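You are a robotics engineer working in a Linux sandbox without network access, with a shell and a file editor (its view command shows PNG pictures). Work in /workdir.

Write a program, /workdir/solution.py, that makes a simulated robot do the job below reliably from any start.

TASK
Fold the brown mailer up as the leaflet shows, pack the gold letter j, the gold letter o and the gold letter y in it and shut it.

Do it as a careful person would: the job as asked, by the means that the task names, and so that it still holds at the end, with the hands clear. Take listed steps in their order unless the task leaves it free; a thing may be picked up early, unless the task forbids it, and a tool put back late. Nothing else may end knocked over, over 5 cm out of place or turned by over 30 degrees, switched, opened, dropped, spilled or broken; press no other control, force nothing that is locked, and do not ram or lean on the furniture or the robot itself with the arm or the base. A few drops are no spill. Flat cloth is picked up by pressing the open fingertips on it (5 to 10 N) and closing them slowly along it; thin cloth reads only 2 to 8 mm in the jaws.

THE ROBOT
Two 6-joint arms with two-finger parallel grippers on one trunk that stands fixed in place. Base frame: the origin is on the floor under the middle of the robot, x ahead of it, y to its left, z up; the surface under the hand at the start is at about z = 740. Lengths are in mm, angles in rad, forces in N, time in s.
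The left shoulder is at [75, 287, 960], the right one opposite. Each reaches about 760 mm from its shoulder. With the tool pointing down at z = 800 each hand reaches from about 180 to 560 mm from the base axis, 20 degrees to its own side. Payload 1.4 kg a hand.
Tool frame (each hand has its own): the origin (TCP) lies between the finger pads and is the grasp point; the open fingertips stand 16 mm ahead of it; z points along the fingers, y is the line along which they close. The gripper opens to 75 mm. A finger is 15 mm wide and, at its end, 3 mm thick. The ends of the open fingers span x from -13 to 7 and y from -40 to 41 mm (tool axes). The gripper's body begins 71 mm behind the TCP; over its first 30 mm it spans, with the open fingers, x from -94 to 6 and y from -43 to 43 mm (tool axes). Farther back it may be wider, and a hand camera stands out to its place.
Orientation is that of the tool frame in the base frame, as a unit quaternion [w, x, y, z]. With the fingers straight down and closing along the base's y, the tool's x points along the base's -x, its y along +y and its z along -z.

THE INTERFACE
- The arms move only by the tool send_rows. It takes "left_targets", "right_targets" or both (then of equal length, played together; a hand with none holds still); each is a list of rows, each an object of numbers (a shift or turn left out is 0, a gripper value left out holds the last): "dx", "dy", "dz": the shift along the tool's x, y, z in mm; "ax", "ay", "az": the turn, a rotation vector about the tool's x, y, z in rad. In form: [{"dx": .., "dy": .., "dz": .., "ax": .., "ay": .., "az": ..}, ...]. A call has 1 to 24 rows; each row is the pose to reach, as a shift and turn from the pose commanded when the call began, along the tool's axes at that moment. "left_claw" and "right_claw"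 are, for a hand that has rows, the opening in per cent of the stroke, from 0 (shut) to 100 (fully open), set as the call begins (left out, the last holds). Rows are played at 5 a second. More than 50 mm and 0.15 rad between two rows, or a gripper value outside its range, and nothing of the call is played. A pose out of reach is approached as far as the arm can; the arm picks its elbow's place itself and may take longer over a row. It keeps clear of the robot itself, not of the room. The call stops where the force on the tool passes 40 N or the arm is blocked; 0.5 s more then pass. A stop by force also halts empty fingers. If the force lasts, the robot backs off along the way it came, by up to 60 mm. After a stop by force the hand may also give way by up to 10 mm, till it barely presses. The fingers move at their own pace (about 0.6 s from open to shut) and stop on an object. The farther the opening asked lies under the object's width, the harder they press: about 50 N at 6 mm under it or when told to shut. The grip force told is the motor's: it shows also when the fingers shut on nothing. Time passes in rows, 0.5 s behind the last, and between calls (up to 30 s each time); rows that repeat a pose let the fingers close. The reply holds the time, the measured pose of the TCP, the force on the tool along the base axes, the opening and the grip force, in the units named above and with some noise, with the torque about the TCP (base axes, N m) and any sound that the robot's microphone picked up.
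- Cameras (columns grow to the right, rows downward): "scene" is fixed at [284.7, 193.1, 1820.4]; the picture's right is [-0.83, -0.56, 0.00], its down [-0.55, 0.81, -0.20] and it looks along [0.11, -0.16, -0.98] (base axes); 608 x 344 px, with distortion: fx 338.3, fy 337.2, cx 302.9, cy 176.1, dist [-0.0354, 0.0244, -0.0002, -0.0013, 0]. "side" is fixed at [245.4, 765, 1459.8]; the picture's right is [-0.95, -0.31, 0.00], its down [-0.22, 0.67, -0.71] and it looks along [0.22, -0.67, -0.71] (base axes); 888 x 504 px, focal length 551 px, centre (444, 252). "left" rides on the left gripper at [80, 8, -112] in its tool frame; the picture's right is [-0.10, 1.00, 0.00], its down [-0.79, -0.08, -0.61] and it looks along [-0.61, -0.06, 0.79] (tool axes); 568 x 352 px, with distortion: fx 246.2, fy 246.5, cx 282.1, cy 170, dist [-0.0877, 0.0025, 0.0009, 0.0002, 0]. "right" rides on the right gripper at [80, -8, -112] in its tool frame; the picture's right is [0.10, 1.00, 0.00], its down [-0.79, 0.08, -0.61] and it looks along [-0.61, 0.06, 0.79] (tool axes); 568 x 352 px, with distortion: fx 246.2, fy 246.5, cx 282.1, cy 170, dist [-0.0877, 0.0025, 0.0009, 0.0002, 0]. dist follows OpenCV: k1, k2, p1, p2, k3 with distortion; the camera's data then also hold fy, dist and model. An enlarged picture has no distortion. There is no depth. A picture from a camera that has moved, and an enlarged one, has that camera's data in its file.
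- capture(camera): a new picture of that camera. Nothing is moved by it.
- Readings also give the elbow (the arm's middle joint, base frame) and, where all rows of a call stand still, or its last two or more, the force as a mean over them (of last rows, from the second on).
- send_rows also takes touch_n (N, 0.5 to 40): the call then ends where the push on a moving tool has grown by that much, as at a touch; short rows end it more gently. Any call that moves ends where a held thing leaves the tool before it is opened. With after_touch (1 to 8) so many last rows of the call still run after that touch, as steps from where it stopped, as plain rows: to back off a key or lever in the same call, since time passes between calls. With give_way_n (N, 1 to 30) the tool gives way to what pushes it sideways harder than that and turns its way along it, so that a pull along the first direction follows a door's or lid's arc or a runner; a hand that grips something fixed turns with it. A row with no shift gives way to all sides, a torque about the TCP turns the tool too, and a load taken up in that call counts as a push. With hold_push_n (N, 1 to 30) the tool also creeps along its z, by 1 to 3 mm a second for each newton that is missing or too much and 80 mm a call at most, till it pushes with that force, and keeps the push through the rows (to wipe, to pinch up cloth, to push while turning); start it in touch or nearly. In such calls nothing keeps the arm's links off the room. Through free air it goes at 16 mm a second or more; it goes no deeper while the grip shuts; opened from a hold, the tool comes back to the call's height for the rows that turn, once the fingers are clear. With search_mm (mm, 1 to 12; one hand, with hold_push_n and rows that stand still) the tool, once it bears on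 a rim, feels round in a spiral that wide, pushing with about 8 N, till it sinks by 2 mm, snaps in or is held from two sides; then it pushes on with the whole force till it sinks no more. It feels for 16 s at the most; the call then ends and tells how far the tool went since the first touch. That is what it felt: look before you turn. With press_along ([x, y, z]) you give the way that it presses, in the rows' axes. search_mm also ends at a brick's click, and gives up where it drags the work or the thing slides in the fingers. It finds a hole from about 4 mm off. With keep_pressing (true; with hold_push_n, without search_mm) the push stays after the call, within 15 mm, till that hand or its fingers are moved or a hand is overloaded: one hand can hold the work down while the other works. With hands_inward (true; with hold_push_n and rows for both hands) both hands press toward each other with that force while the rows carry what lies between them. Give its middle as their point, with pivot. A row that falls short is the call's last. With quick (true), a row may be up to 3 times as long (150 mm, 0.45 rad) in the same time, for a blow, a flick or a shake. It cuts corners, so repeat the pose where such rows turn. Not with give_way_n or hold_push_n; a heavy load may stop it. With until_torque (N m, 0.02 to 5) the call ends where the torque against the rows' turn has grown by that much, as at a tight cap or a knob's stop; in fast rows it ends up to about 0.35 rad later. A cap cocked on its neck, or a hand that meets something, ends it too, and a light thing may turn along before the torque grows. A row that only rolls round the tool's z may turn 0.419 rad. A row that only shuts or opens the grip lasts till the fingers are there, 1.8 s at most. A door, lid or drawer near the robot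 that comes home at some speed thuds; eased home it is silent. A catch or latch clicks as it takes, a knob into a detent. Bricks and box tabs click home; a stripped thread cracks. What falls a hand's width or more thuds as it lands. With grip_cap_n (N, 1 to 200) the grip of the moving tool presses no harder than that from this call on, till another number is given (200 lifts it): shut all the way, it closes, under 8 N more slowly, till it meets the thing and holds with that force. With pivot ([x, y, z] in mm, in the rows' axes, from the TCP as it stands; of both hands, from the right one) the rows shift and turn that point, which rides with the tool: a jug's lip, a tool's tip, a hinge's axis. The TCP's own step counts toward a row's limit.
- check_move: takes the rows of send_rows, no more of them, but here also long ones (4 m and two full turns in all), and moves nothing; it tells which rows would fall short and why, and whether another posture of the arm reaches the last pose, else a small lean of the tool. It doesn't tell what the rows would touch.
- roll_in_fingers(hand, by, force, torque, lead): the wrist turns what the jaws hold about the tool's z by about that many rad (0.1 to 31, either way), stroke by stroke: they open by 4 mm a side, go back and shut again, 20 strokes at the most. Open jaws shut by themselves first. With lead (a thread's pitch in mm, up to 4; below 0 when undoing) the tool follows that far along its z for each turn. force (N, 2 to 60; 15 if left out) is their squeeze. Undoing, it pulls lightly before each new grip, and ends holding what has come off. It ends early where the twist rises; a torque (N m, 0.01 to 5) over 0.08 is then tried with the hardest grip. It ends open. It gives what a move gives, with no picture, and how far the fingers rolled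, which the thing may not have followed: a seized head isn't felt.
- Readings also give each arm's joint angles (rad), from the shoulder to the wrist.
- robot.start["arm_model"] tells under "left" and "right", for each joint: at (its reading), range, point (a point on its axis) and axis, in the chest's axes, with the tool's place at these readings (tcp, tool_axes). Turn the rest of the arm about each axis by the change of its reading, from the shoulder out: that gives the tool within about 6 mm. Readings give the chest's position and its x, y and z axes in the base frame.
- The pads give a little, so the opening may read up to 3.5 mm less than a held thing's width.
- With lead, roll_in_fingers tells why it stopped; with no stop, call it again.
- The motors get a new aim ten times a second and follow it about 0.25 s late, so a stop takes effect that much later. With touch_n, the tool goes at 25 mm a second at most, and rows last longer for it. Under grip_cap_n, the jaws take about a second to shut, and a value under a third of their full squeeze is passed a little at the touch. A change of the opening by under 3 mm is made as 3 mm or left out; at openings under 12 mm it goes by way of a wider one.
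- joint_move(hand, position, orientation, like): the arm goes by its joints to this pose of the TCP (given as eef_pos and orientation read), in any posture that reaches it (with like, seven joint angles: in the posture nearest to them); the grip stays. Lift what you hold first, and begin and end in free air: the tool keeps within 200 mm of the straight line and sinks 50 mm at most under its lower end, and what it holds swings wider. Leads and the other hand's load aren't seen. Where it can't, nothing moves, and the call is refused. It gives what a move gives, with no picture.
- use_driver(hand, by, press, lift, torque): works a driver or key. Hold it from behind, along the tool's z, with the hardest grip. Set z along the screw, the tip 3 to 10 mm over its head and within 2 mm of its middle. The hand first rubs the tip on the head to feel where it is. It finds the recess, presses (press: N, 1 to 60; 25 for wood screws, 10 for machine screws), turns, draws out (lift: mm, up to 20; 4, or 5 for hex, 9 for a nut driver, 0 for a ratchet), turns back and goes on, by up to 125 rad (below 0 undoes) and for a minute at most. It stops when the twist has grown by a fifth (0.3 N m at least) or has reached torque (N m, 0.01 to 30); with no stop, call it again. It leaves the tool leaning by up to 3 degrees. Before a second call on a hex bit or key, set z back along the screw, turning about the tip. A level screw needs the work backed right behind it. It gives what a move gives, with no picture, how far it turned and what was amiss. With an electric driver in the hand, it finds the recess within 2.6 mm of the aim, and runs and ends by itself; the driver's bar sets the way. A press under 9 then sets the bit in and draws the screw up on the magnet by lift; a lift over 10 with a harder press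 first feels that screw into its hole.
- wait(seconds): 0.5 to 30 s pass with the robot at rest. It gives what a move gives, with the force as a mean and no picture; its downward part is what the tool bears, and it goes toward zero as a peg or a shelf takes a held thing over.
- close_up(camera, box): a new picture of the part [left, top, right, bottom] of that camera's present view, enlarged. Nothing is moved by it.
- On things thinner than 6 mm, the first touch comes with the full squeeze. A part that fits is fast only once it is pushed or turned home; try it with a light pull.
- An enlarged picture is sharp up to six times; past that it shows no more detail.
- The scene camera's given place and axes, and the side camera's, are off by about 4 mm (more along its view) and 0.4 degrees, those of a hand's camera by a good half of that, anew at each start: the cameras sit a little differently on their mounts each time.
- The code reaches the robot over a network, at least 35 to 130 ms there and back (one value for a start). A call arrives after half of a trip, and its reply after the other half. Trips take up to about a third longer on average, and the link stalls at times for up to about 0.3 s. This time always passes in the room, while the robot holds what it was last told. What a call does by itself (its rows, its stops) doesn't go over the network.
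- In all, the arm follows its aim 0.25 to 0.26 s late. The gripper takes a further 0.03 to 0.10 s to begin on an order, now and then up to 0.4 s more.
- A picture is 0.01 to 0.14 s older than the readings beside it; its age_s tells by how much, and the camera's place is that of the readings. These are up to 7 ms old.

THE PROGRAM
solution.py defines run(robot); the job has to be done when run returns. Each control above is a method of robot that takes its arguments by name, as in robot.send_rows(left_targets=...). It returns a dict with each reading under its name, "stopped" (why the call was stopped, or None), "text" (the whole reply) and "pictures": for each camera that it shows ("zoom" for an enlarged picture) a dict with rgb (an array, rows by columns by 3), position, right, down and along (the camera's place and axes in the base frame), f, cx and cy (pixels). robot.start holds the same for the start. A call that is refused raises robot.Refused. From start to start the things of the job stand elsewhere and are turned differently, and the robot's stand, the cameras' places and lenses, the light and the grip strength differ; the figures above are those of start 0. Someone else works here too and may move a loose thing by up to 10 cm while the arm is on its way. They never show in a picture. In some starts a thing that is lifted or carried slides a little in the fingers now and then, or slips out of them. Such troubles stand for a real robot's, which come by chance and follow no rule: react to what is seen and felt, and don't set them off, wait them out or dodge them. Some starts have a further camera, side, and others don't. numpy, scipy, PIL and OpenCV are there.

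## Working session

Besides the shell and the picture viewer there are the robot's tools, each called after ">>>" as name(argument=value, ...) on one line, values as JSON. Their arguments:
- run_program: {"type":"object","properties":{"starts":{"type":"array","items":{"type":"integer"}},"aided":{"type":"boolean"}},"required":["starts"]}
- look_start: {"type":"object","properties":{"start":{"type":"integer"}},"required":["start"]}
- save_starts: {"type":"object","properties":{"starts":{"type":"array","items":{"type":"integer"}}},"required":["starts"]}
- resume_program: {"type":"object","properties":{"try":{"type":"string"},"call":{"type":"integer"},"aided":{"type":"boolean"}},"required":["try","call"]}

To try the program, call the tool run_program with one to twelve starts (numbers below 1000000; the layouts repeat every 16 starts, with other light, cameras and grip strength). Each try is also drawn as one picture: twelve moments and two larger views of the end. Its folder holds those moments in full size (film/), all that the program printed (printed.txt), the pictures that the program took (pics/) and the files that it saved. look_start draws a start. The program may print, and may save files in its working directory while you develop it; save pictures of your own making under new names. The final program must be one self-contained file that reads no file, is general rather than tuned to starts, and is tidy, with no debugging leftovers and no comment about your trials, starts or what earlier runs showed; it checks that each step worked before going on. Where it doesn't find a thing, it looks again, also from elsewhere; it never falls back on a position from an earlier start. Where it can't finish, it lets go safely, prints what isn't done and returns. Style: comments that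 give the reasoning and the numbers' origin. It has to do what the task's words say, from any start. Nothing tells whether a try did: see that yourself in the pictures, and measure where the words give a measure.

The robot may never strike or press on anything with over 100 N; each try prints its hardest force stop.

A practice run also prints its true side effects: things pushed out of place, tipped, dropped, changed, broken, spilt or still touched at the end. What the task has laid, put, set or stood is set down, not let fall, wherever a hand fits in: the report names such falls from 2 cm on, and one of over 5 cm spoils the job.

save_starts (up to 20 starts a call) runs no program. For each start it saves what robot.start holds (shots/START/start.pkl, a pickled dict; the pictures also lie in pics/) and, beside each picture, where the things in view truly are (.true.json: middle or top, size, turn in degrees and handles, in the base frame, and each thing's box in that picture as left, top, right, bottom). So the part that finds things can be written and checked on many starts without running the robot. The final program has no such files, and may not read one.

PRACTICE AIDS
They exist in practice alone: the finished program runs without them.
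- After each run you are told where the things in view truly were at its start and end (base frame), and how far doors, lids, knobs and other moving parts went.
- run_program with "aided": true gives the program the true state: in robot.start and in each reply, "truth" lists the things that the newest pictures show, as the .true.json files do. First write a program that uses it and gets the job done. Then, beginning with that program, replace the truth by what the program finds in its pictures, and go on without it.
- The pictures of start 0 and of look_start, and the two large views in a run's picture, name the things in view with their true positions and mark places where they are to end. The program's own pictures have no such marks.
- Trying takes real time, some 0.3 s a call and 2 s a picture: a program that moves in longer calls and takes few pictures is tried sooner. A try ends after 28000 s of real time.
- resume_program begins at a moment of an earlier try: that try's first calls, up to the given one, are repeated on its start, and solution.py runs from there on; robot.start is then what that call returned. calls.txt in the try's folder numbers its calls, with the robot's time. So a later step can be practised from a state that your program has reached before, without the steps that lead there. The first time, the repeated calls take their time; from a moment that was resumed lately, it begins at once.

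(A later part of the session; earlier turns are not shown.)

```bash
cd /workdir/dev; cat k8_fold.py
```

```text
from k7_look import *  # DEV

# --------------------------------------------------------------------------
# The folds.  Paths follow the panels' arcs about their creases, so their
# figures are crease angles and distances from a crease.  A crease yields at
# about 0.2 N m, which is 4 N at 50 mm.  Fingers hold on card with a friction
# of 0.8; the mailer weighs 1 N and slides unless a hand holds it.  Card reads
# 2.3 mm in the jaws, a double side wall 8.5 mm.  Where several leans or banks
# are listed, they are in the order of preference, and reach decides.
# --------------------------------------------------------------------------


class Folding(Looking):
    """The hands' work on the card."""

    def hold_down(self, arm, point, banks=(40, 25, 10)):
        """Shut fingers pin the blank with 12 N, twice what the other hand pushes with.
        The hand is banked toward its own side, out of the other one's way."""
        def plan(choice):
            lean, bank = choice
            tool = tip_at(point, attitude(0, lean, -arm.side * bank), x=5 * np.sign(lean))
            return [up(tool, 70), up(tool, 8), self.bearing(arm, up(tool, 2), 12)]

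        path = plan(self.choose(arm, [(lean, bank) for bank in banks for lean in (10, 22, 34, 0, -12, 44)], plan))
        self.approach(arm, path[0], jaws=0)
        self.go(arm, path[1:])
        self.note("hold")  # DEV

    def straddle(self, name):
        """Lift a panel that lies flat, since no fingertip gets under one.  One fingertip, the foot, stands on the
        card short of the crease; the other is closed against the panel's end, which then rises with it by friction
        as the hand turns about the foot.  From 45 degrees the panel settles near 20, with its end 20 mm up."""
        arm, side = self.left, name[1]
        u, length, turn = {"back ear": (90, EAR_END - EAR_V, 45), "front ear": (-82, EAR_END - EAR_V, 45),
                           "inner": (-20 if side == 1 else 0, SIDE_END - INNER_V, 48)}[name[0]]
        end, opening = abs(PANELS[name][1][1]) + length, min(length + 12, 75)
        foot = np.array([u, side * (end - opening), CARD])

        def plan(lean, deeper=0.5, inward=4.0):
            """The foot bears 20 N, so that the 7.5 N of the jaws do not drag it along.  The arm adds some newtons
            toward the panel's end, or its own friction would take most of the jaws' force away from there."""
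            axes = attitude(0, lean, -side * np.degrees((CARD + deeper) / opening))
            tool = tip_at([u, side * end, -deeper], axes, x=6 * np.sign(lean), y=side * opening / 2)
            near = [shifted(tool, [0, side * out, z]) for out, z in ((12, 70), (12, 8), (12, -1), (-3, -1))]
            # The first degrees go slowly: the jaws take up their slack once the table no longer drags on the finger.
            turns = [(a, 20) for a in (0, 1, 2, 3, 4.5, 7, 15, 25, 35, turn)] + [(0.6 * turn, 7)]
            return near + [self.bearing(arm, hinge(foot, side * U, a * DEG) @ shifted(tool, -side * V), newtons, foot,
                                        -side * inward / 20 * V) for a, newtons in turns]

        lean = self.choose(arm, (15, 22, 30, 38, 8, 0, -8), plan)
        for deeper, inward in ((0.5, 4), (1.5, 6), (-0.3, 6)):      # the fingertip's height is known to about 1 mm
            path = plan(lean, deeper, inward)
            self.approach(arm, path[0], jaws=opening)
            self.reach(arm, path[1:4], 50)
            self.note("tips", name)  # DEV
            self.go(arm, path[4], 40)
            self.note("tips", name)  # DEV
            self.go(arm, path[4], jaws=0, grip_cap_n=7.5, rest=1)
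            self.note("tips", name)  # DEV
            self.go(arm, path[5:-1], 70)
            self.note("raised", name)  # DEV
            lifted = arm.width > 0.6 * length      # jaws that lose the panel's end close up
            self.go(arm, path[-1] if lifted else up(self.where(arm), 10))
            self.go(arm, self.aimed(arm), jaws=75, grip_cap_n=FULL_GRIP, rest=1)
            self.go(arm, [up(self.where(arm), 8), up(self.where(arm), 30)])
            if lifted:
                self.travel(arm, up(path[0], 15))
                self.angles[name] = 20
                return
        raise Setback("a panel's end slips from the finger")

    def fold_ear(self, arm, name):
        """The shut fingers scoop a lifted ear up and push it right over, 45 mm from its crease.  It gets to about
        170 degrees, the soft arm being 10 behind, and so springs back to a right angle.  The fingers lead it
        back, because an ear that snaps free overshoots and stays too low."""
        side = name[1]
        u = 88 if name[0] == "back ear" else -84

        def plan(choice):
            lean, bank, end_bank = choice

            def finger(angle, radius, below, up_finger=0):
                axes = attitude(0, lean, -side * np.interp(angle, (60, 130), (bank, end_bank)))
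                point = apply(crease_turn(name, angle), [u, side * (EAR_V + radius), CARD / 2 - below])
                return tip_at(point + up_finger * axes[:, 2], axes)

            scoop = [finger(a, EAR_END - EAR_V, 0, 12) for a in (18, 27, 36, 45, 55)]
            beside = shifted(scoop[0], [0, side * 18, 0])
            return ([up(beside, 70), beside] + scoop
                    + [finger(a, 45, 4.5) for a in (75, 100, 120, 140, 160, 172, 183, 160, 135, 110, 85, 70)]
                    + [up(finger(70, 52, 4.5), 50)])

        path = plan(self.choose(arm, [(lean, *banks) for banks in ((22, 0), (12, -10), (40, 40))
                                      for lean in (15, 25, 35, 5, -5)], plan))
        self.approach(arm, path[0], jaws=0)
        self.go(arm, path[1:7], 70)
        self.note("scooped", name)  # DEV
        self.go(arm, path[7:14], 80, rest=1)
        self.note("over", name)  # DEV
        self.go(arm, path[14:], 100)
        self.angles[name] = 89
        self.note("free", name)  # DEV

    def ear_grip(self, name, wall_angle, lean, reach=(44, 48)):
        """The pose with the jaws on a standing ear, so far along its wall and up the ear."""
        wall = PANELS[name][0]
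        u = WALL_U + reach[0]
        point = apply(crease_turn(wall, wall_angle), [u if wall == "back" else -u, name[1] * EAR_V, reach[1]])
        return pose(point, attitude(0, lean))

    def slide(self, arm, tool, goal):
        """Carry the mailer over the table, gripped at tool, until its frame is at goal."""
        start = self.box
        self.hands.move(arm, [between(start, goal, k) @ tool for k in np.linspace(0, 1, 6)[1:]], 70, rest=1)
        self.box = goal

    def pinch(self, arm, tool, above):
        """Take an upright panel by its faces.  At 40 N it does not swivel under a crease's moment."""
        self.approach(arm, above, jaws=34)
        self.go(arm, tool, 100)
        self.go(arm, tool, jaws=0, grip_cap_n=40, rest=1)
        self.note("pinch")  # DEV
        expect(arm.width > 1, "the fingers missed the card")

    def let_go(self, arm, height=75):
        """The hand is commanded to where it is, or the soft arm would spring on as the jaws open."""
        self.go(arm, self.where(arm), jaws=30, grip_cap_n=FULL_GRIP)
        self.lift_off(arm, height)

    def raise_wall(self, wall, enough, most):
        """Pinch the wall's left ear and turn the hand with it about the crease.  The wrist has 50 to 60 degrees
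        for that; each stroke leaves the wall higher, and the one that gets it to enough degrees keeps hold of it."""
        arm, way = self.left, 1 if wall == "back" else -1

        def turned(grip, start, end):
            """The crease's spring would lift the floor off the table, so the hand also bears down."""
            return [self.bearing(arm, crease_turn(wall, a - start) @ grip, np.interp(a, (15, 50), (0, 4)),
                                 np.array([way * WALL_U, EAR_V, 0])) for a in np.linspace(start, end, 6)]

        def last_lean(angle):
            """As far as the hand can lean at a stroke's end and stay clear of the table and the other panels."""
            return np.interp(angle, (50, 90), (48, 56) if wall == "back" else (-44, -26))

        for _ in range(8):
            start = min(self.angles.get(wall, 0), most - 16)

            def plan(choice):
                lean, turn = choice
                grip = self.ear_grip((wall + " ear", 1), start, lean, (54, 34))
                above = pose(grip[:3, 3] + [0, 0, 50], attitude(0, lean + 8 * way))
                return [above] + [crease_turn(wall, a) @ grip for a in np.linspace(0, turn, 4)]

            choices = [(last_lean(start + turn) - way * (turn + spare), turn)      # the longest stroke first
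                       for turn in np.arange(min(most - start, 72), 15, -3) for spare in (0, 4, 8, 12)]
            lean, turn = self.choose(arm, choices, plan, 0.05)
            above, grip, *_, high = plan((lean, turn))
            self.pinch(arm, grip, above)
            self.go(arm, turned(grip, start, start + turn)[1:], 60, rest=1)
            expect(arm.width > 1, "the ear slipped from the fingers")
            top = self.angles[wall] = start + turn
            self.note("wall %d+%d lean %d" % (start, turn, lean), "box", wall, "lid", (wall + " ear", 1))  # DEV
            self.look(wall)
            self.note("  seen %.0f" % self.angles[wall])  # DEV
            if self.angles[wall] < top - 6:      # more than the picture's error: the ear has turned in the fingers
                top = self.angles[wall]
            self.angles[wall] = top
            if top >= enough:
                return
            rest = self.angles[wall] = rest_angle(top) - (7 if wall == "back" else 1)      # the lid weighs on the back
            self.go(arm, [crease_turn(wall, a - top) @ high for a in np.linspace(top, rest, 5)[1:]], 70)
            self.let_go(arm, 50)
        raise Setback(f"the {wall} wall could not be raised")

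    def flap_point(self, side, angles, along, below):
        """A point beside a side flap whose three creases are at angles: so far along the inner wall from its
        crease, and so far below the card's mid-plane."""
        place = panel_poses(dict(zip(flap(side), angles)))["inner", side]
        return apply(place, [0, side * (INNER_V + along), CARD / 2 - below])

    def raise_flap(self, arm, peak):
        """Get under the lifted end of the arm's own side flap, push the outer wall up to peak, and lead it back.
        Pushed there, rim and inner wall bend by about 8 and 33 degrees.  Banked by 42 degrees, the hand stays
        outside the flap; its lowest corner keeps 5 mm off the table, where it would jam."""
        side = arm.side
        start, rest = self.angles.get(("outer", side), 0), rest_angle(peak) - 2

        def plan(lean):
            def finger(angles, along, below, up_finger=0):
                axes = attitude(0, lean, -side * 42)
                return tip_at(self.flap_point(side, angles, along, below) + up_finger * axes[:, 2], axes)

            scoop = [finger(np.add(a, (start, 0, 0)), 70, 0, 14)
                     for a in ((0, 0, 15), (3, 1, 20), (10, 4, 24), (20, 8, 28))]
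            beside = shifted(scoop[0], [0, side * 28, 0])
            push = [finger((a, 8, 33), 55, 4.5) for a in np.linspace(start + 35, peak, 4)]
            back = [finger(a, 52, 4.5) for a in ((peak - 20, 10, 28), (rest + 3, 4, 22), (rest - 8, 0, 18))]
            return [up(beside, 70), beside] + scoop + push + back + [shifted(back[-1], [0, side * 45, 20]),
                                                                     shifted(back[-1], [0, side * 45, 80])]

        path = plan(self.choose(arm, (10, 20, 30, 0), plan))
        self.approach(arm, path[0], jaws=0)
        self.go(arm, path[1:6], 70)
        self.note("scooped", *[(n, side) for n in ("outer", "rim", "inner")])  # DEV
        self.go(arm, path[6:10], 90)
        self.note("flap up", "box", *[(n, side) for n in ("outer", "rim", "inner")])  # DEV
        self.go(arm, path[10:], 120)
        self.angles.update(zip(flap(side), (rest, 1, 22)))
        self.note("free", *[(n, side) for n in ("outer", "rim", "inner")])  # DEV

    def prop_walls(self):
        """The left hand raises front and back in turn, and the right hand takes each over: its fingers' slanted
        edges lie level across the top edges of the two right ears and press them down, which holds the walls up.
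        It takes 12 N to keep the front's spring from sliding the mailer away under them, and 20 N for both."""
        holder, helper = self.right, self.left
        axes = attitude(-90, -38)          # the slanted edges are level
        edge = np.array([-27, 0, -1])      # their middle, in tool axes

        def finger(angle, tilt, newtons):
            """One finger across the front ear's far corner; tilt keeps the other one out of the back ear's way."""
            spot = apply(crease_turn("front", angle), [-WALL_U - 70.9, -EAR_V, 29])
            tool = hinge(spot, V, -tilt * DEG) @ pose(spot - axes @ (edge + [0, -33.5, 0]), axes)
            return self.bearing(holder, tool, newtons, spot + [0 if tilt else 33, 0, 0], 0.15 * U if tilt else 0 * U)

        def check_hold(tilt):
            """Without an ear under it, the pressing hand sinks by 30 mm or more."""
            expect(gap(self.where(holder), finger(90, tilt, 0), 0) < 18, "a wall has slipped from under the finger")

        self.raise_wall("front", 85, 92)
        angle = self.angles["front"]
        self.travel(holder, up(finger(angle, 10, 0), 45), jaws=62)
        self.go(holder, [up(finger(angle, 10, 0), 10), finger(angle, 10, 4), finger(90, 10, 12)], 50, rest=1)
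        self.note("front held", "box", "front", ("front ear", -1))  # DEV
        self.let_go(helper, 50)
        self.go(holder, finger(92, 10, 12), 40, rest=1)
        self.angles["front"] = 90
        self.note("front up %.0f" % gap(self.where(holder), finger(90, 10, 0), 0), "box", "front", ("front ear", -1))  # DEV
        check_hold(10)
        self.raise_wall("back", 85, 89)      # past 90 degrees, the lid's wing stands in the side flap's way
        # The front finger must not lose its load.  So the hand is only tilted halfway to level, and then settles on
        # both ears by force: each time it is commanded from where it has got to, it turns by up to 4 degrees.
        self.go(holder, finger(91, 5, 17), 30, rest=1)
        for _ in range(3):
            self.note("settling %.1f" % np.degrees(np.arcsin(self.where(holder)[2, 1])), "front", "back", ("front ear", -1), ("back ear", -1))  # DEV
            here = self.where(holder)
            self.go(holder, self.bearing(holder, here, 20, apply(here, edge) - 4 * U), 30, rest=1)
        # The front wall is at its stop, 92 degrees, where the side flap would catch on it: let it back by about 4.
        self.go(holder, shifted(self.aimed(holder), -3.5 * U), 30, jaws=69, rest=2)
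        self.note("both held %.0f %.1f" % (gap(self.where(holder), finger(90, 0, 0), 0), np.degrees(np.arcsin(self.where(holder)[2, 1]))), "box", "front", "back", ("front ear", -1), ("back ear", -1))  # DEV
< truncated lines 250-266 >
...he fingertip catches in a crease;
        farther off, or sliding toward the creases, it bends the inner wall's alone.  So it goes in a widening spiral
        about the wall's top, and each step starts from where the last one has got to."""
        side, rest = arm.side, self.angles["outer", arm.side]
        top = np.array([-22, side * SIDE_V, 76.5])

        def finger(spot, opening, bank, lean=16):
            return tip_at(spot, attitude(0, lean, -side * bank), y=-side * (opening / 2 + 1.5))

        def on_flap(angles, along, *hand):
            return finger(self.flap_point(side, angles, along, 1.5) + top[0] * U, *hand)

        def plan(lean):
            """In under the flap as far as the outer wall, 16 mm short of the inner wall's crease, and up with it."""
            bank = min(62 - 0.4 * rest, 54)
            under = [on_flap((rest + a, 1, 21), along, 6, bank, lean)
                     for a, along in ((max(-18, 4 - rest), 78), (max(-8, 7 - rest), 52), (3, 20), (9, -8))]
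            rise = [on_flap((a, 0, 0), -16, 6, np.interp(a, (45, 88), (bank, 28)), np.interp(a, (56, 75), (lean, 16)))
                    for a in np.linspace(rest + 14, 90, 5)]
            return [shifted(under[0], [0, side * 22, z]) for z in (100, 0)] + under + rise

        path = plan(self.choose(arm, (16, 8, 2), plan, 0.1))
        self.approach(arm, path[0], jaws=6)
        self.go(arm, path[1:], 80)
        self.note("up", "box", *flap(side))  # DEV
        expect(gap(self.where(arm), path[-1], 0) < 20, "the flap does not come up")
        self.angles.update(zip(flap(side), (90, 45, 45)))
        # The jaws open to 44 mm, so that the roll ends with one finger on either side of the double wall.  The
        # fingertip slides up over the creases with the wall some degrees off the ears, where it presses only lightly.
        self.go(arm, [on_flap((87, 1, 21), -6, 44, 26)] * 3 + [on_flap((84, 0, 20), 23, 44, 24)], 50, jaws=44, rest=1)
        slack, angle = np.zeros(3), 0
        for _ in range(24):
            tip = (apply(self.where(arm), [0, -side * 23.5, FINGERTIP]) - top) * [0, -side, 1]
            radius, reached = np.linalg.norm(tip), np.degrees(np.arctan2(tip[1], tip[2]))
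            self.note(" r %.1f phi %.0f" % (radius, reached), *flap(side))  # DEV
            if angle > 132:      # from the vertical: the inner wall now hangs between the fingers
                return
            angle = np.clip(reached + np.interp(radius, (17, 24), (-15, 25)), -15, 138)
            turn = rx(side * angle * DEG)
            if radius < 19:      # too near the creases: ease off, so that the fingertip can slide outward again
                slack = slack * [1, 0, 1]
            elif radius > 22:      # far enough out: an outward correction would overshoot when the joints reverse
                slack = slack - turn[:, 2] * max(slack @ turn[:, 2], 0)
            spot = top + turn @ [0, 0, np.clip(radius + 2.5, 26 + side, 27 + side + angle / 11)]
            bank = np.interp(angle, (24, 57, 97, 138), (24, 20, 20, 14))
            newtons = np.interp(angle, (5, 24, 57, 97, 138), (1, 3, 6, 6, 4))
            force = newtons * turn @ [0, -side, 0.35]      # an outward drag on the card makes the rim yield first
            slack = self.follow(arm, [(finger(spot, 44, bank), force, spot, None)], slack=slack)
        raise Setback("the flap does not roll over")

    def palm(self, arm, side, height, bank=0, newtons=0):
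        """The pose with the jaws over a side wall and the palm so high over its rim, which is 79 mm up.  With
        newtons, the pose to command for that press; the soft arm presses harder on a line that slants away from
        its shoulder, here by about 1 in 4."""
        level = tip_at([17, side * 95, 15.5 + height], attitude(0, 32))
        tool = hinge(np.array([0, side * 95, 48]), U, side * bank * DEG) @ level
        spot = np.array([-32, side * 95, 79])
        slant = (spot - apply(inv(self.box), arm_root(arm.side))) * [1, 1, 0] / 1400
        return self.bearing(arm, tool, newtons, spot, slant)

    def press_rim(self, arm, side, bank, newtons, speed=40, **options):
        with contextlib.suppress(Setback):      # the jolt as the tabs snap in may pass the robot's force limit
            self.go(arm, self.palm(arm, side, -3, bank, newtons), speed, **{"rest": 1, **options})
        self.note("seat b%d N%d j%s" % (bank, newtons, options.get("jaws", "")), side)  # DEV

    def press_home(self, side):
        """The tabs click before they are right home, which takes over 25 N and a little rocking.
        The left arm, whose shoulder is nearer, can press hardest."""
        for bank in (5, -2, 4):
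            self.press_rim(self.left, side, bank, 31)

    def seat_tabs(self, arm):
        """The jaws clamp the double wall, 9 mm thick, which brings the tabs over their slots.  The palm presses on
        the rim, and the banked hand keeps the inner wall's foot in place while the jaws let it slide down.
        Each of the two tabs clicks as it takes."""
        side = arm.side
        self.go(arm, self.palm(arm, side, 7), 60, jaws=40, grip_cap_n=FULL_GRIP, rest=1)
        for newtons in (21, 24, 26, 28, 30, 31, 31, 31):      # a rim that is not yet level gains some degrees each time
            self.go(arm, self.palm(arm, side, 6), 40, jaws=14, rest=2)
            expect(gap(self.where(arm), self.palm(arm, side, 6), 0) < 22, "the hand does not get over the wall")
            self.go(arm, self.palm(arm, side, 4), 40, jaws=0, rest=3)
            expect(arm.width > 5, "the wall is not between the fingers")
            self.press_rim(arm, side, 0, 12)
            self.press_rim(arm, side, 14, newtons)
            self.press_rim(arm, side, 14, newtons, jaws=13, rest=2)
            for bank in (9, 5, 2):
                if self.hands.clicks < 2:
                    self.press_rim(arm, side, bank, newtons, 25)
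            self.press_rim(arm, side, 2, newtons, jaws=17, rest=2)
            if self.hands.clicks >= 2:
                return
        raise Setback("the tabs did not click")

    def roll_in(self, arm):
        """Lock the arm's own side wall.  One that already stands only has to be seated."""
        if self.angles["outer", arm.side] < 75:
            self.roll_flap(arm)
        else:
            self.approach(arm, self.palm(arm, arm.side, 90), jaws=40)
        self.keep("roll%d" % arm.side)  # DEV
        self.seat_tabs(arm)
        self.angles.update(dict.fromkeys(flap(arm.side), 90))

    def hold_wall(self, goal):
        """The left hand takes the mailer by its finished wall and slides it to goal."""
        grip = self.wall_grip(1)
        self.approach(self.left, up(grip, 90), jaws=34)
        self.go(self.left, grip, rest=1)
        self.go(self.left, grip, jaws=0, grip_cap_n=40, rest=2)
        self.note("wall held", "box")  # DEV
        expect(5 < self.left.width < 15, "the fingers missed the wall")
        self.look()
        self.slide(self.left, self.where(self.left), goal)

    def leave_wall(self, arm, side):
        """Ease the press before the jaws open, and centre them on the wall, so that they do not lift the mailer."""
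        self.go(arm, self.where(arm), 60)
        self.go(arm, self.where(arm), jaws=26, grip_cap_n=FULL_GRIP, rest=1)
        grip = shifted(self.wall_grip(side), V * (apply(self.where(arm), [0, 0, -20])[1] - side * 95))
        self.go(arm, grip, 50)
        self.go(arm, up(grip, 90), 150)

    def lid_path(self, side):
        """From before the upright lid, past the tuck's side edge, to where the jaws lie on the lid itself,
        15 mm under the tuck's crease."""
        return [tip_at([u, side * v, z], attitude(-side * 90, lean, side * bank))
                for u, v, z, lean, bank in ((5, 128, 215, 42, 12), (WALL_U, 108, 212, 42, 8), (WALL_U, 70, 198, 45, 3),
                                            (WALL_U, 52, 181, 45, 0))]

    def hold_lid(self, arm):
        path = self.lid_path(arm.side)
        self.approach(arm, path[0], jaws=44)
        self.go(arm, path[1:], 120)
        self.go(arm, path[-1], jaws=0, grip_cap_n=40, rest=2)
        self.note("lid held", "box", "lid", "tuck")  # DEV
        expect(arm.width > 1, "the fingers missed the lid")

    def release_lid(self, arm):
        self.go(arm, self.where(arm), 60)
        self.go(arm, self.where(arm), jaws=44, grip_cap_n=FULL_GRIP, rest=1)
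        self.go(arm, self.lid_path(arm.side)[::-1], 150)

    def fold_wing(self, arm):
        """The shut fingers push the wing over to 169 degrees, from where it springs back to a right angle, and
        lead it back.  Its crease takes about 4 N at 46 mm."""
        side = arm.side

        def finger(bank, angle, off=0.0, newtons=0.0):
            """A step for follow, with the fingers' nearest corner so far off the wing's outer face."""
            axes = attitude(0, np.interp(angle, (0, 80, 165), (0, 12, 56)), -side * bank)
            place = panel_poses({"back": 90, ("wing", side): angle})["wing", side]
            normal = -place[:3, 2]
            spot = apply(place, [LID_U + 68, side * (WING_V + 46), -off])
            corner = np.abs(normal @ axes[:, :2]) @ [6.5, 3]      # half the width and thickness of the shut fingers
            return tip_at(spot + normal * corner, axes), -newtons * normal, spot, None

        def plan(bank):
            behind = finger(bank, 0, 14)[0]
            back = [finger(bank, a)[0] for a in (176, 160, 140, 120, 100, 80)]
            return ([shifted(finger(bank, 60)[0], [35, side * 90, 20]), shifted(behind, [0, side * 45, 10]), behind]
                    + back + [shifted(back[-1], [-10, side * 70, 15])])

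        bank = self.choose(arm, (45, 55, 35, 25), plan)
        path = plan(bank)
        self.approach(arm, path[0], jaws=0)
        self.go(arm, path[1:3], 120)
        slack = self.follow(arm, [finger(bank, a, 0, n) for a, n in ((5, 1), (30, 3), (55, 4), (80, 4))], 80)
        self.note("wing 80 %s" % slack.round(), "box", "lid", ("wing", side))  # DEV
        peak = 182 if ("wing", side) in self.angles else 169      # farther for a wing that has stayed short before
        self.follow(arm, [finger(bank, a, 0, 4) for a in (105, 130, 152, peak, peak)], 80, slack)
        self.note("wing over %s" % slack.round(), "box", "lid", ("wing", side))  # DEV
        self.go(arm, path[4:], 100)
        self.angles["wing", side] = 89
        self.note("free", "box", "lid", ("wing", side))  # DEV

    def crease_tuck(self, arm):
        """From holding the lid, take the tuck by its faces, turn it by 102 degrees and lead it back to about 46.
        It is not creased further, because what spring it keeps will hold the lid shut.  The hand bears down on the
        lid meanwhile, so that the crease's moment does not tip the mailer."""
        grip = tip_at([WALL_U, arm.side * 58, 233], attitude(-arm.side * 90, 70))

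        def turned(lid, tuck, newtons):
            place = lid_places(lid, tuck)[1]
            return self.bearing(arm, place @ inv(lid_places(0, 0)[1]) @ grip, newtons, apply(place, [TUCK_U, 0, 0]))

        self.go(arm, self.where(arm), jaws=24, grip_cap_n=FULL_GRIP, rest=1)
        self.go(arm, grip)
        self.go(arm, grip, jaws=0, grip_cap_n=40, rest=2)
        self.angles["tuck"] = 46
        with contextlib.suppress(Setback):      # a tuck that is a few degrees short serves as well
            self.go(arm, [turned(-4 * k, 102 * k, 6) for k in np.linspace(0, 1, 9)], 60, rest=1)
        self.note("tuck", "box", "lid", "tuck")  # DEV
        self.go(arm, [turned(-3, 85, 5), turned(-2, 65, 4), turned(0, 46, 0)], 90, rest=1)
        self.go(arm, self.where(arm), jaws=30, grip_cap_n=FULL_GRIP, rest=1)
        self.go(arm, shifted(self.where(arm), [0, arm.side * 60, 10]), 100)
        self.note("free", "box", "lid", "tuck")  # DEV

    def shut_lid(self, arm):
        """A level push on the lid would slide the mailer away, so all pushes go downward.  The front fingertip
        presses the tuck in to 115 degrees while the lid is still steep.  Then the jaws, astride the ridge between
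        lid and tuck, keep that angle and bring the lid down to 67 degrees, where the tuck's end is inside the
        front wall.  Last, the rear fingertip presses the lid home."""
        def contacts(lid, tuck):
            """Where the fingertips meet the lid and the tuck."""
            on_lid, on_tuck = lid_places(lid, tuck)
            return apply(on_lid, [TUCK_U - 36, 0, 0]), apply(on_tuck, [TUCK_U + 42, 0, 0])

        def finger(spot, front, opening, tilt, newtons, slant):
            """A step for follow, with the front (+1) or the rear (-1) fingertip at a spot.
            It pushes slant degrees off the vertical, toward the lid's hinge."""
            tool = tip_at(spot, attitude(-arm.side * 90, 18, arm.side * tilt), x=7, y=-front * arm.side * opening / 2)
            return tool, newtons * np.array([np.sin(slant * DEG), 0, -np.cos(slant * DEG)]), spot, opening

        def astride(lid):
            rear, front = contacts(lid, 117)
            tilt = np.degrees(np.arctan2(*(rear - front)[[2, 0]]))
            return finger(front, 1, np.linalg.norm(rear - front), tilt, 4, 0)

        start = finger(contacts(0, self.angles["tuck"])[1], 1, 56, 14, 0, 0)[0]
        self.approach(arm, shifted(start, [0, arm.side * 110, 28]), jaws=56)
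        self.go(arm, up(start, 28))
        slack = self.reach(arm, [up(start, 8)], 50)
        tucking = [finger(contacts(lid, tuck)[1], 1, 56, tilt, newtons, slant) for lid, tuck, tilt, newtons, slant in (
            (3, 60, 14, 1.5, 0), (9, 76, 10, 3, 3), (12, 92, 4, 4.5, 10), (12, 106, -3, 5, 14), (12, 115, -9, 5, 16))]
        slack = self.follow(arm, tucking, slack=slack)
        slack = self.follow(arm, [astride(lid) for lid in (13, 24, 36, 48, 57, 63, 67, 67)], slack=slack)
        self.angles.update(lid=67, tuck=105)
        pressing = [finger(contacts(lid, 0)[0], -1, jaws, tilt, newtons, lid - 85) for lid, jaws, tilt, newtons in (
            (68, 49, 25, 4), (70, 70, 6, 5), (78, 70, 0, 6), (86, 70, 0, 7), (90, 70, 0, 14))]
        self.follow(arm, pressing, slack=slack)
        self.angles.update(lid=90, tuck=90)
        self.go(arm, [self.where(arm), up(self.where(arm), 15)], 25)      # slowly, or the lid would bounce up
        self.lift_off(arm, 70)
        self.note("off", "box", "lid", "tuck")  # DEV

    def press_lid(self, arm):
        """For a lid whose tuck is in, but not right down: press near its front edge, a little harder than before."""
        tool = tip_at([-WALL_U + 25, 0, WALL_HEIGHT + CARD], attitude(0, 15))
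        self.approach(arm, up(tool, 70), jaws=40)
        self.go(arm, [up(tool, 25), self.bearing(arm, tool, 18)], 40, rest=2)
        self.go(arm, [self.where(arm), up(self.where(arm), 15)], 25)
        self.lift_off(arm, 70)
```

```bash
cd /workdir/dev; cat k9_job.py
```

```text
from k8_fold import *  # DEV

# --------------------------------------------------------------------------
# The job.
# --------------------------------------------------------------------------

FIRST_EAR = ("back ear", 1)            # the left hand reaches it wherever the blank lies; it then serves as a handle
EARS = (FIRST_EAR, ("back ear", -1), ("front ear", -1), ("front ear", 1))
WINGS = (("wing", 1), ("wing", -1))
SLOTS = (48, 0, -48)                   # the letters' places across the floor, which is 180 mm wide inside

# Places on the table where both arms have the reach and the wrist travel for a step, by the arms' model.
# The mailer is slid from one to the next; all are left of the letters' board and short of the leaflet.
LEFT_WALL_PLACE, RIGHT_WALL_PLACE, PACKING_PLACE = station(388, 190, 22), station(382, 168, 22), station(378, 145, 0)

SOFT_GRIP = 9                          # the letters squash to half their width under 25 N


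class Job(Folding):
    """Each step does what is still missing of its part, so that it can be repeated after a setback."""

    def __init__(self, robot):
        super().__init__(robot)
        self.calibrated, self.ear_place = False, None
        self.letters = {}                  # outside, in the base frame
        self.packed = {}                   # inside, in the mailer's frame
        self.shifts = []                   # the name of a packed letter for each time that it was shifted

    def lying(self, names, least):
        """Those of the panels that are folded by less than least degrees."""
        return [name for name in names if self.angles.get(name, 0) < least]

    def stand(self, names, least):
        """Whether all the panels are seen folded that far.
        From above a flat ear looks much like a steep one, so a panel never lifted is not measured."""
        self.survey(*[name for name in names if name in self.angles])
        return not self.lying(names, least)

    def locate(self):
        """The blank on the table is the measure for everything: the scene camera and both arms are fitted to it."""
        for arm in (self.right, self.left):
            self.hands.jump(arm, parking_place(arm))
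        self.scene_error = np.eye(4)
        fit = self.find_mailer(spread=IN_SCENE, turns=range(-180, 180, 5))
        self.settle(fit)
        self.scene_error = self.box @ inv(fit.box)
        for arm in (self.left, self.right):
            if not any(self.calibrate(arm) for _ in range(3)):
                raise Unfinished(f"the {arm.hand} hand's camera does not make out the blank")
        self.calibrated = True

    def carry_by_ear(self, goal):
        """Slide the blank to within 16 mm of goal, which the places' reach allows for."""
        for _ in range(3):
            if gap(self.box, goal) > 16:
                grip = self.ear_grip(FIRST_EAR, self.angles.get("back", 0), 15)
                self.park(self.right)
                self.pinch(self.left, grip, up(grip, 70))
                self.slide(self.left, grip, goal)
                self.let_go(self.left)
                self.look()

    def stand_first_ear(self):
        self.hold_down(self.right, [0, -235, CARD])      # the right flap's end, nearest to that arm
        self.straddle(FIRST_EAR)
        self.fold_ear(self.left, FIRST_EAR)
        self.lift_off(self.right)

    def stand_ears(self):
        """Lift the ends of the side flaps and the ears while all round them is flat; then each hand folds the ears
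        on its side.  An ear that is up by 35 degrees can be scooped without lifting it again."""
        left, right = self.left, self.right
        if self.ear_place is None:      # 15 mm to the left keeps the turning blank off what lies to its right
            self.ear_place = station(np.clip(self.box[0, 3], 372, 405), max(self.box[1, 3] + 15, 200), 0)
        self.carry_by_ear(self.ear_place)
        ears = self.lying(EARS, 65)
        for name in self.lying([("inner", 1), ("inner", -1)], 5) + self.lying(ears, 35):
            self.straddle(name)
        for arm, spot, banks in ((left, [0, -140, CARD], (22, 10)), (right, [-20, 60, CARD], (40, 25, 10))):
            own, other = [ear for ear in ears[::-1] if ear[1] == arm.side], self.hands.other(arm)
            if own:
                self.park(arm)
                self.hold_down(other, spot, banks)
                for ear in own:
                    self.fold_ear(arm, ear)
                self.lift_off(other)

    def crease_flaps(self):
        """The left flap is left at 45 degrees, ready to be rolled in.  The right one is left at 20: high enough to
        pass over the letters' board, and low enough for the right hand to get at the ears."""
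        self.carry_by_ear(self.ear_place)
        for arm, peak in ((self.left, 92), (self.right, 56)):
            other = self.hands.other(arm)
            if self.angles.get(("outer", arm.side), 0) < 0.3 * (peak - 25):
                if ("outer", arm.side) in self.angles:      # the finger missed the flap's end before
                    self.straddle(("inner", arm.side))
                self.park(arm)
                self.hold_down(other, [-10, -20 * arm.side, CARD], (25, 12))
                self.raise_flap(arm, peak)
                self.lift_off(other)

    def flaps_creased(self):
        """Under half of the intended angle means that the finger has missed the flap."""
        self.survey(("outer", 1), ("outer", -1))
        return self.angles["outer", 1] > 20 and self.angles["outer", -1] > 8

    def build_left_wall(self):
        if self.angles["outer", 1] < 75:
            # The beam that carries the arms bounds the left hand's press on the rim, by the motors' readings.
            press = self.palm(self.left, 1, -3, -2, 31)
            places = [shifted(LEFT_WALL_PLACE, [x, 0, 0]) for x in range(0, 26, 5)]
            self.carry_by_ear(next((place for place in places if self.left.margin(place @ press) > 0), places[-1]))
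            self.prop_walls()
        self.roll_in(self.left)
        self.press_home(1)
        self.leave_wall(self.left, 1)
        self.lift_off(self.right, 100)

    def build_right_wall(self):
        """The left wall now keeps front and back up, and the left hand holds the mailer by it."""
        self.hold_wall(RIGHT_WALL_PLACE)
        self.roll_in(self.right)
        self.leave_wall(self.right, -1)
        self.park(self.right)
        self.look()
        self.slide(self.left, self.where(self.left), PACKING_PLACE)
        self.leave_wall(self.left, 1)
        self.approach(self.left, self.palm(self.left, -1, 90), jaws=34)
        self.go(self.left, self.palm(self.left, -1, 7), rest=1)
        self.go(self.left, self.palm(self.left, -1, 0), 30, jaws=17, rest=1)
        self.press_home(-1)
        self.leave_wall(self.left, -1)

    def wall_stands(self, side):
        """Seated tabs click; and a flap that is not held springs open, which shows from above.
        The ears let front and back lean out by 3 or 4 degrees under one rim, and by 1 or 2 under both."""
        ends = ("back", "front")
        if self.hands.clicks >= 2:
            self.angles.update(dict.fromkeys((*flap(side), *EARS), 90))
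            self.angles.update(dict.fromkeys(ends, 87 if side == 1 else 88.5))
            self.survey(("outer", side))
            self.hands.clicks = 0
            if self.angles["outer", side] > 75:
                self.angles["outer", side] = 90
                self.locked.update(flap(side), () if side == 1 else (*ends, *EARS))
                return True
        self.angles.update(zip(flap(side), (45, 5, 22)))      # as a flap rests that has sprung open
        self.survey(*ends * (side == 1), *flap(side)[::2])
        if self.angles["outer", side] > 75:      # rolled in, it stands on its tabs beside their slots
            self.angles.update(zip(flap(side), (90, 70, 110)))
        return False

    def bring_back(self):
        """Slide the box by its front wall to where the lid is in reach, if it has got away from there."""
        if gap(self.box, PACKING_PLACE) > 24:
            def plan(choice):
                grip = tip_at([-WALL_U, 30, 50], attitude(*choice))
                return [grip, up(grip, 70), inv(self.box) @ PACKING_PLACE @ grip]

            grip, above, _ = plan(self.choose(self.left, [(-90, 20), (-90, 35), (-90, 5), (90, -15)], plan))
            self.park(self.right)
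            self.pinch(self.left, grip, above)
            self.slide(self.left, grip, PACKING_PLACE)
            self.let_go(self.left)
            self.survey()

    def plan_packing(self, name, slot, packed):
        """The best way to bring a letter to a slot beside the strokes in packed, among the four best narrow and
        wide grips of each hand: (cost, grip, tool when the letter is set down, the letter's pose then)."""
        letter, later = self.letters[name], list(LETTERS)[list(LETTERS).index(name) + 1:]
        others = [other.points() for other in self.letters.values() if other.name in later]
        best = (np.inf,)
        for arm, extra in ((self.right, 0), (self.left, 25)):      # the left arm has to reach past the upright lid
            grips = pick_choices(arm, letter, self.box, others) if extra < best[0] else []
            for grip in [g for g in grips if g.width < 25][:4] + [g for g in grips if g.width >= 25][:4]:
                if extra + grip.cost < best[0]:
                    price, *placing = place_choice(letter, grip, self.box, slot, packed)
                    best = min(best, (extra + grip.cost + price, grip, *placing), key=lambda plan: plan[0])
        return best

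    def share_slots(self, names):
        """A slot for each letter, such that they are easiest to set down one after the other."""
        def total(slots):
            packed, costs = [other.points() for other in self.packed.values()], []
            for name, slot in zip(names, slots):
                cost, *plan = self.plan_packing(name, slot, packed)
                costs.append(min(cost, 50))
                packed += [self.letters[name].points(plan[-1])] if plan else []
            self.note("slots %s %s" % (slots, np.round(costs, 1)))  # DEV
            return sum(costs)

        free = sorted(SLOTS, key=lambda v: -min((abs(v - p.place[1, 3]) for p in self.packed.values()), default=0))
        return min(itertools.permutations(free[:len(names)]), key=total)

    def pack_letters(self):
        self.bring_back()
        for letter in self.strays():
            self.shift_letter(letter)
        names = [name for name in LETTERS if name not in self.packed]
        self.letters = self.find_letters(names)
        expect(all(name in self.letters for name in names), "a letter is not to be seen")
        for name, slot in zip(names, self.share_slots(names)):
            if name != names[0]:      # the one before may have turned in the fingers
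                self.see_packed()
            cost, *plan = self.plan_packing(name, slot, [other.points() for other in self.packed.values()])
            expect(np.isfinite(cost), f"no hand can take the letter {name}")
            self.note("plan %s %.1f slot %d w%d lean %d" % (name, cost, slot, plan[0].width, plan[0].lean), arm=plan[0].arm)  # DEV
            self.note("  at %s wall %.0f axis %s" % (np.r_[plan[2][:2, 3], heading_of(plan[2])].round(), wall_clearance(apply(plan[1], hand_points(plan[0].width + 10))), (plan[1][:2, 2] * 57).round()))  # DEV
            self.pack(self.letters[name], *plan)

    def pack(self, letter, grip, down, lying):
        """Pick a letter up, by the hand's own camera, and set it down on the floor with the tool at down.
        It is carried 100 mm up, over the 78 mm walls."""
        arm = grip.arm

        def check_grip():
            expect(arm.width > 3, f"the letter {letter.name} is not in the fingers")

        self.park(self.hands.other(arm))
        self.travel(arm, inv(self.box) @ backed_off(letter.place @ grip.take, 95), min(grip.width + 22, 75))
        seen = self.see_letter(arm, letter)
        expect(seen.score > 0.6 and gap(seen.place, letter.place, 40) < 28, f"the letter {letter.name} has been moved")
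        take = seen.place @ grip.take
        self.reach(arm, [inv(self.box) @ backed_off(take, distance) for distance in (70, 30, 8, 0)])
        self.go(arm, self.aimed(arm), jaws=0, grip_cap_n=SOFT_GRIP, rest=6)      # capped jaws take over a second
        self.note("grip " + letter.name)  # DEV
        check_grip()
        load = letter.points(inv(pad_at(grip.frame, grip.lean))) * 1.25      # the centre line, grown by a stroke
        try:
            self.go(arm, inv(self.box) @ up(take, 30), 60)
            check_grip()
            for _ in range(3):      # till the hand is over the mailer as that lies now
                self.travel(arm, up(down, 100), load=load, speed=170)
                check_grip()
                if self.look() < 10:
                    break
            self.reach(arm, [up(down, height) for height in (90, 24, 6, -1)])
        except Setback:
            if arm.width > 3:      # back to where it lay, so that letting go does not drop it
                self.travel(arm, inv(self.box) @ up(take, 30), load=load, speed=120)
                self.go(arm, inv(self.box) @ take, 60)
            raise
        self.note("down " + letter.name)  # DEV
        check_grip()
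        self.go(arm, self.aimed(arm), jaws=grip.width + 10, grip_cap_n=FULL_GRIP, rest=1)
        self.go(arm, [backed_off(self.where(arm), 20), up(down, 100)], 120)
        self.packed[letter.name] = Letter(letter.name, letter.line, lying)

    def strays(self):
        """Packed letters in the way of wings or tuck.  After two goes one stays: the lid may shut all the same."""
        return [letter for letter in self.packed.values()
                if np.abs(way_clear(letter)).max() > 7 and self.shifts.count(letter.name) < 2]

    def shift_letter(self, letter):
        """Slide a letter over the floor by one stroke, if a hand can get at it with 6 mm to spare."""
        self.shifts.append(letter.name)
        packed, opening = [other.points() for other in self.packed.values()], 2 * STROKE + 9
        choices = [(room, tool, arm) for arm in (self.left, self.right)
                   for room, tool in stroke_choices(arm, letter, self.box, packed, opening) if room > 6]
        if not choices:
            return
        _, grip, arm = max(choices, key=lambda choice: choice[0])
        self.park(self.hands.other(arm))
        self.approach(arm, up(grip, 100), jaws=opening)
        self.reach(arm, [up(grip, height) for height in (90, 24, 16, 0)])
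        self.go(arm, self.aimed(arm), jaws=0, grip_cap_n=SOFT_GRIP, rest=6)
        self.note("shift grip %s" % way_clear(letter).round())  # DEV
        self.reach(arm, [shifted(grip, way_clear(letter) + [0, 0, 1])] * 2, 30)
        self.go(arm, self.aimed(arm), jaws=opening - 4, grip_cap_n=FULL_GRIP, rest=1)
        self.go(arm, [up(self.where(arm), 20), up(self.where(arm), 100)])
        letter.place = shifted(letter.place, way_clear(letter))

    def see_packed(self):
        """Note where the letters in the mailer lie.  Gives how many are made out."""
        inside = self.look_inside()
        self.packed.update({name: Letter(name, seen.line, inv(self.box) @ seen.place) for name, seen in inside.items()})
        return len(inside)

    def letters_packed(self):
        """A letter that was set down inside, but is not made out there, must at least not be seen outside."""
        self.survey()
        if self.see_packed() < len(LETTERS):
            for name in self.find_letters([]):
                self.packed.pop(name, None)
        return len(self.packed) == len(LETTERS) and not self.strays()

    def fold_wings(self):
        """Each hand folds its own wing, while the other holds the lid and bears down on it, lest the mailer tip."""
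        self.bring_back()
        for arm in (self.right, self.left):
            other = self.hands.other(arm)
            if self.lying([("wing", arm.side)], 83):
                self.hold_lid(other)
                self.go(other, self.bearing(other, self.lid_path(other.side)[-1], 6), 60)
                self.fold_wing(arm)
                self.park(arm)
                self.release_lid(other)
                self.park(other)

    def wings_folded(self):
        """At under 83 degrees a wing would land on the rim.  The scene camera sees the wings edge on, so the left
        hand's camera looks at them from before the lid."""
        self.survey()
        self.angles.update(self.seen_angles(self.left, tip_at([-40, 0, 250], attitude(0, 18)), WINGS, 120))
        return not self.lying(WINGS, 83)

    def fold_tuck(self):
        self.bring_back()
        self.hold_lid(self.right)
        self.crease_tuck(self.right)

    def close_lid(self):
        if self.angles.get("lid", 0) > 70:      # the tuck is already inside the front wall
            self.press_lid(self.left)
        else:
            self.bring_back()
            self.shut_lid(self.left)

    def lid_shut(self):
        """Only the tuck's friction inside the front wall keeps the lid down against its crease's spring, so a lid
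        that stays within 3 degrees of level, or 6 mm at its edge, is tucked in.  From above a lid that stands ajar
        looks shut; from low beside the mailer it shows against the table.  Brown furniture behind the mailer can
        make a shut lid look ajar, but not the other way round: then the other hand looks too."""
        self.survey("lid", "tuck")
        self.angles["tuck"] = 90
        angles = []
        for arm, tool in ((self.left, pose([-10, 190, 112], attitude(-90, 32))),
                          (self.right, pose([-20, -180, 140], attitude(75, 22)))):
            if max(angles, default=0) < 87:
                angles.append(self.seen_angles(arm, tool, ["lid"], 92)["lid"])
        self.angles["lid"] = max(angles)
        return self.angles["lid"] >= 87

    def steps(self):
        """What is to be done, how, and the check that it has been.  An ear at 65 degrees or more is turned the rest
        of the way by the side wall; a tuck at 25 or more leans far enough to be pressed on from above."""
        return [
            ("finding the mailer", self.locate, lambda: self.calibrated),
            ("creasing the first ear", self.stand_first_ear, lambda: self.stand([FIRST_EAR], 65)),
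            ("creasing the other ears", self.stand_ears, lambda: self.stand(EARS, 65)),
            ("creasing the side flaps", self.crease_flaps, self.flaps_creased),
            ("raising front and back and locking the left wall", self.build_left_wall, lambda: self.wall_stands(1)),
            ("locking the right wall", self.build_right_wall, lambda: self.wall_stands(-1)),
            ("packing the letters", self.pack_letters, self.letters_packed),
            ("folding the lid's wings in", self.fold_wings, self.wings_folded),
            ("folding the tuck flap", self.fold_tuck, lambda: self.stand(["tuck"], 25)),
            ("shutting the lid", self.close_lid, self.lid_shut),
        ]

    def attempt(self, what, action, check):
        """Act and check till the check holds.  It is also made after a setback, to learn what has been done."""
        for _ in range(5):
            for part in (action, check):
                try:
                    if part():
                        return
                except (Setback, self.robot.Refused) as setback:
                    print(f"Setback in {what}: {setback}.")
                    self.retreat()
        raise Unfinished(f"{what} did not work in five attempts")


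def run(robot):
    job = Job(robot)
    steps = job.steps()
    try:
        while steps:
            job.attempt(*steps[0])
            steps.pop(0)
    except Exception as trouble:      # whatever it is, the hands must not be left pressing on the card
        with contextlib.suppress(Setback, robot.Refused):
            job.retreat()
        print(f"Stopped: {trouble}.  Not done: {'; '.join(step[0] for step in steps)}.")
    else:
        print("The mailer is folded up, holds the three letters and is shut.")
```

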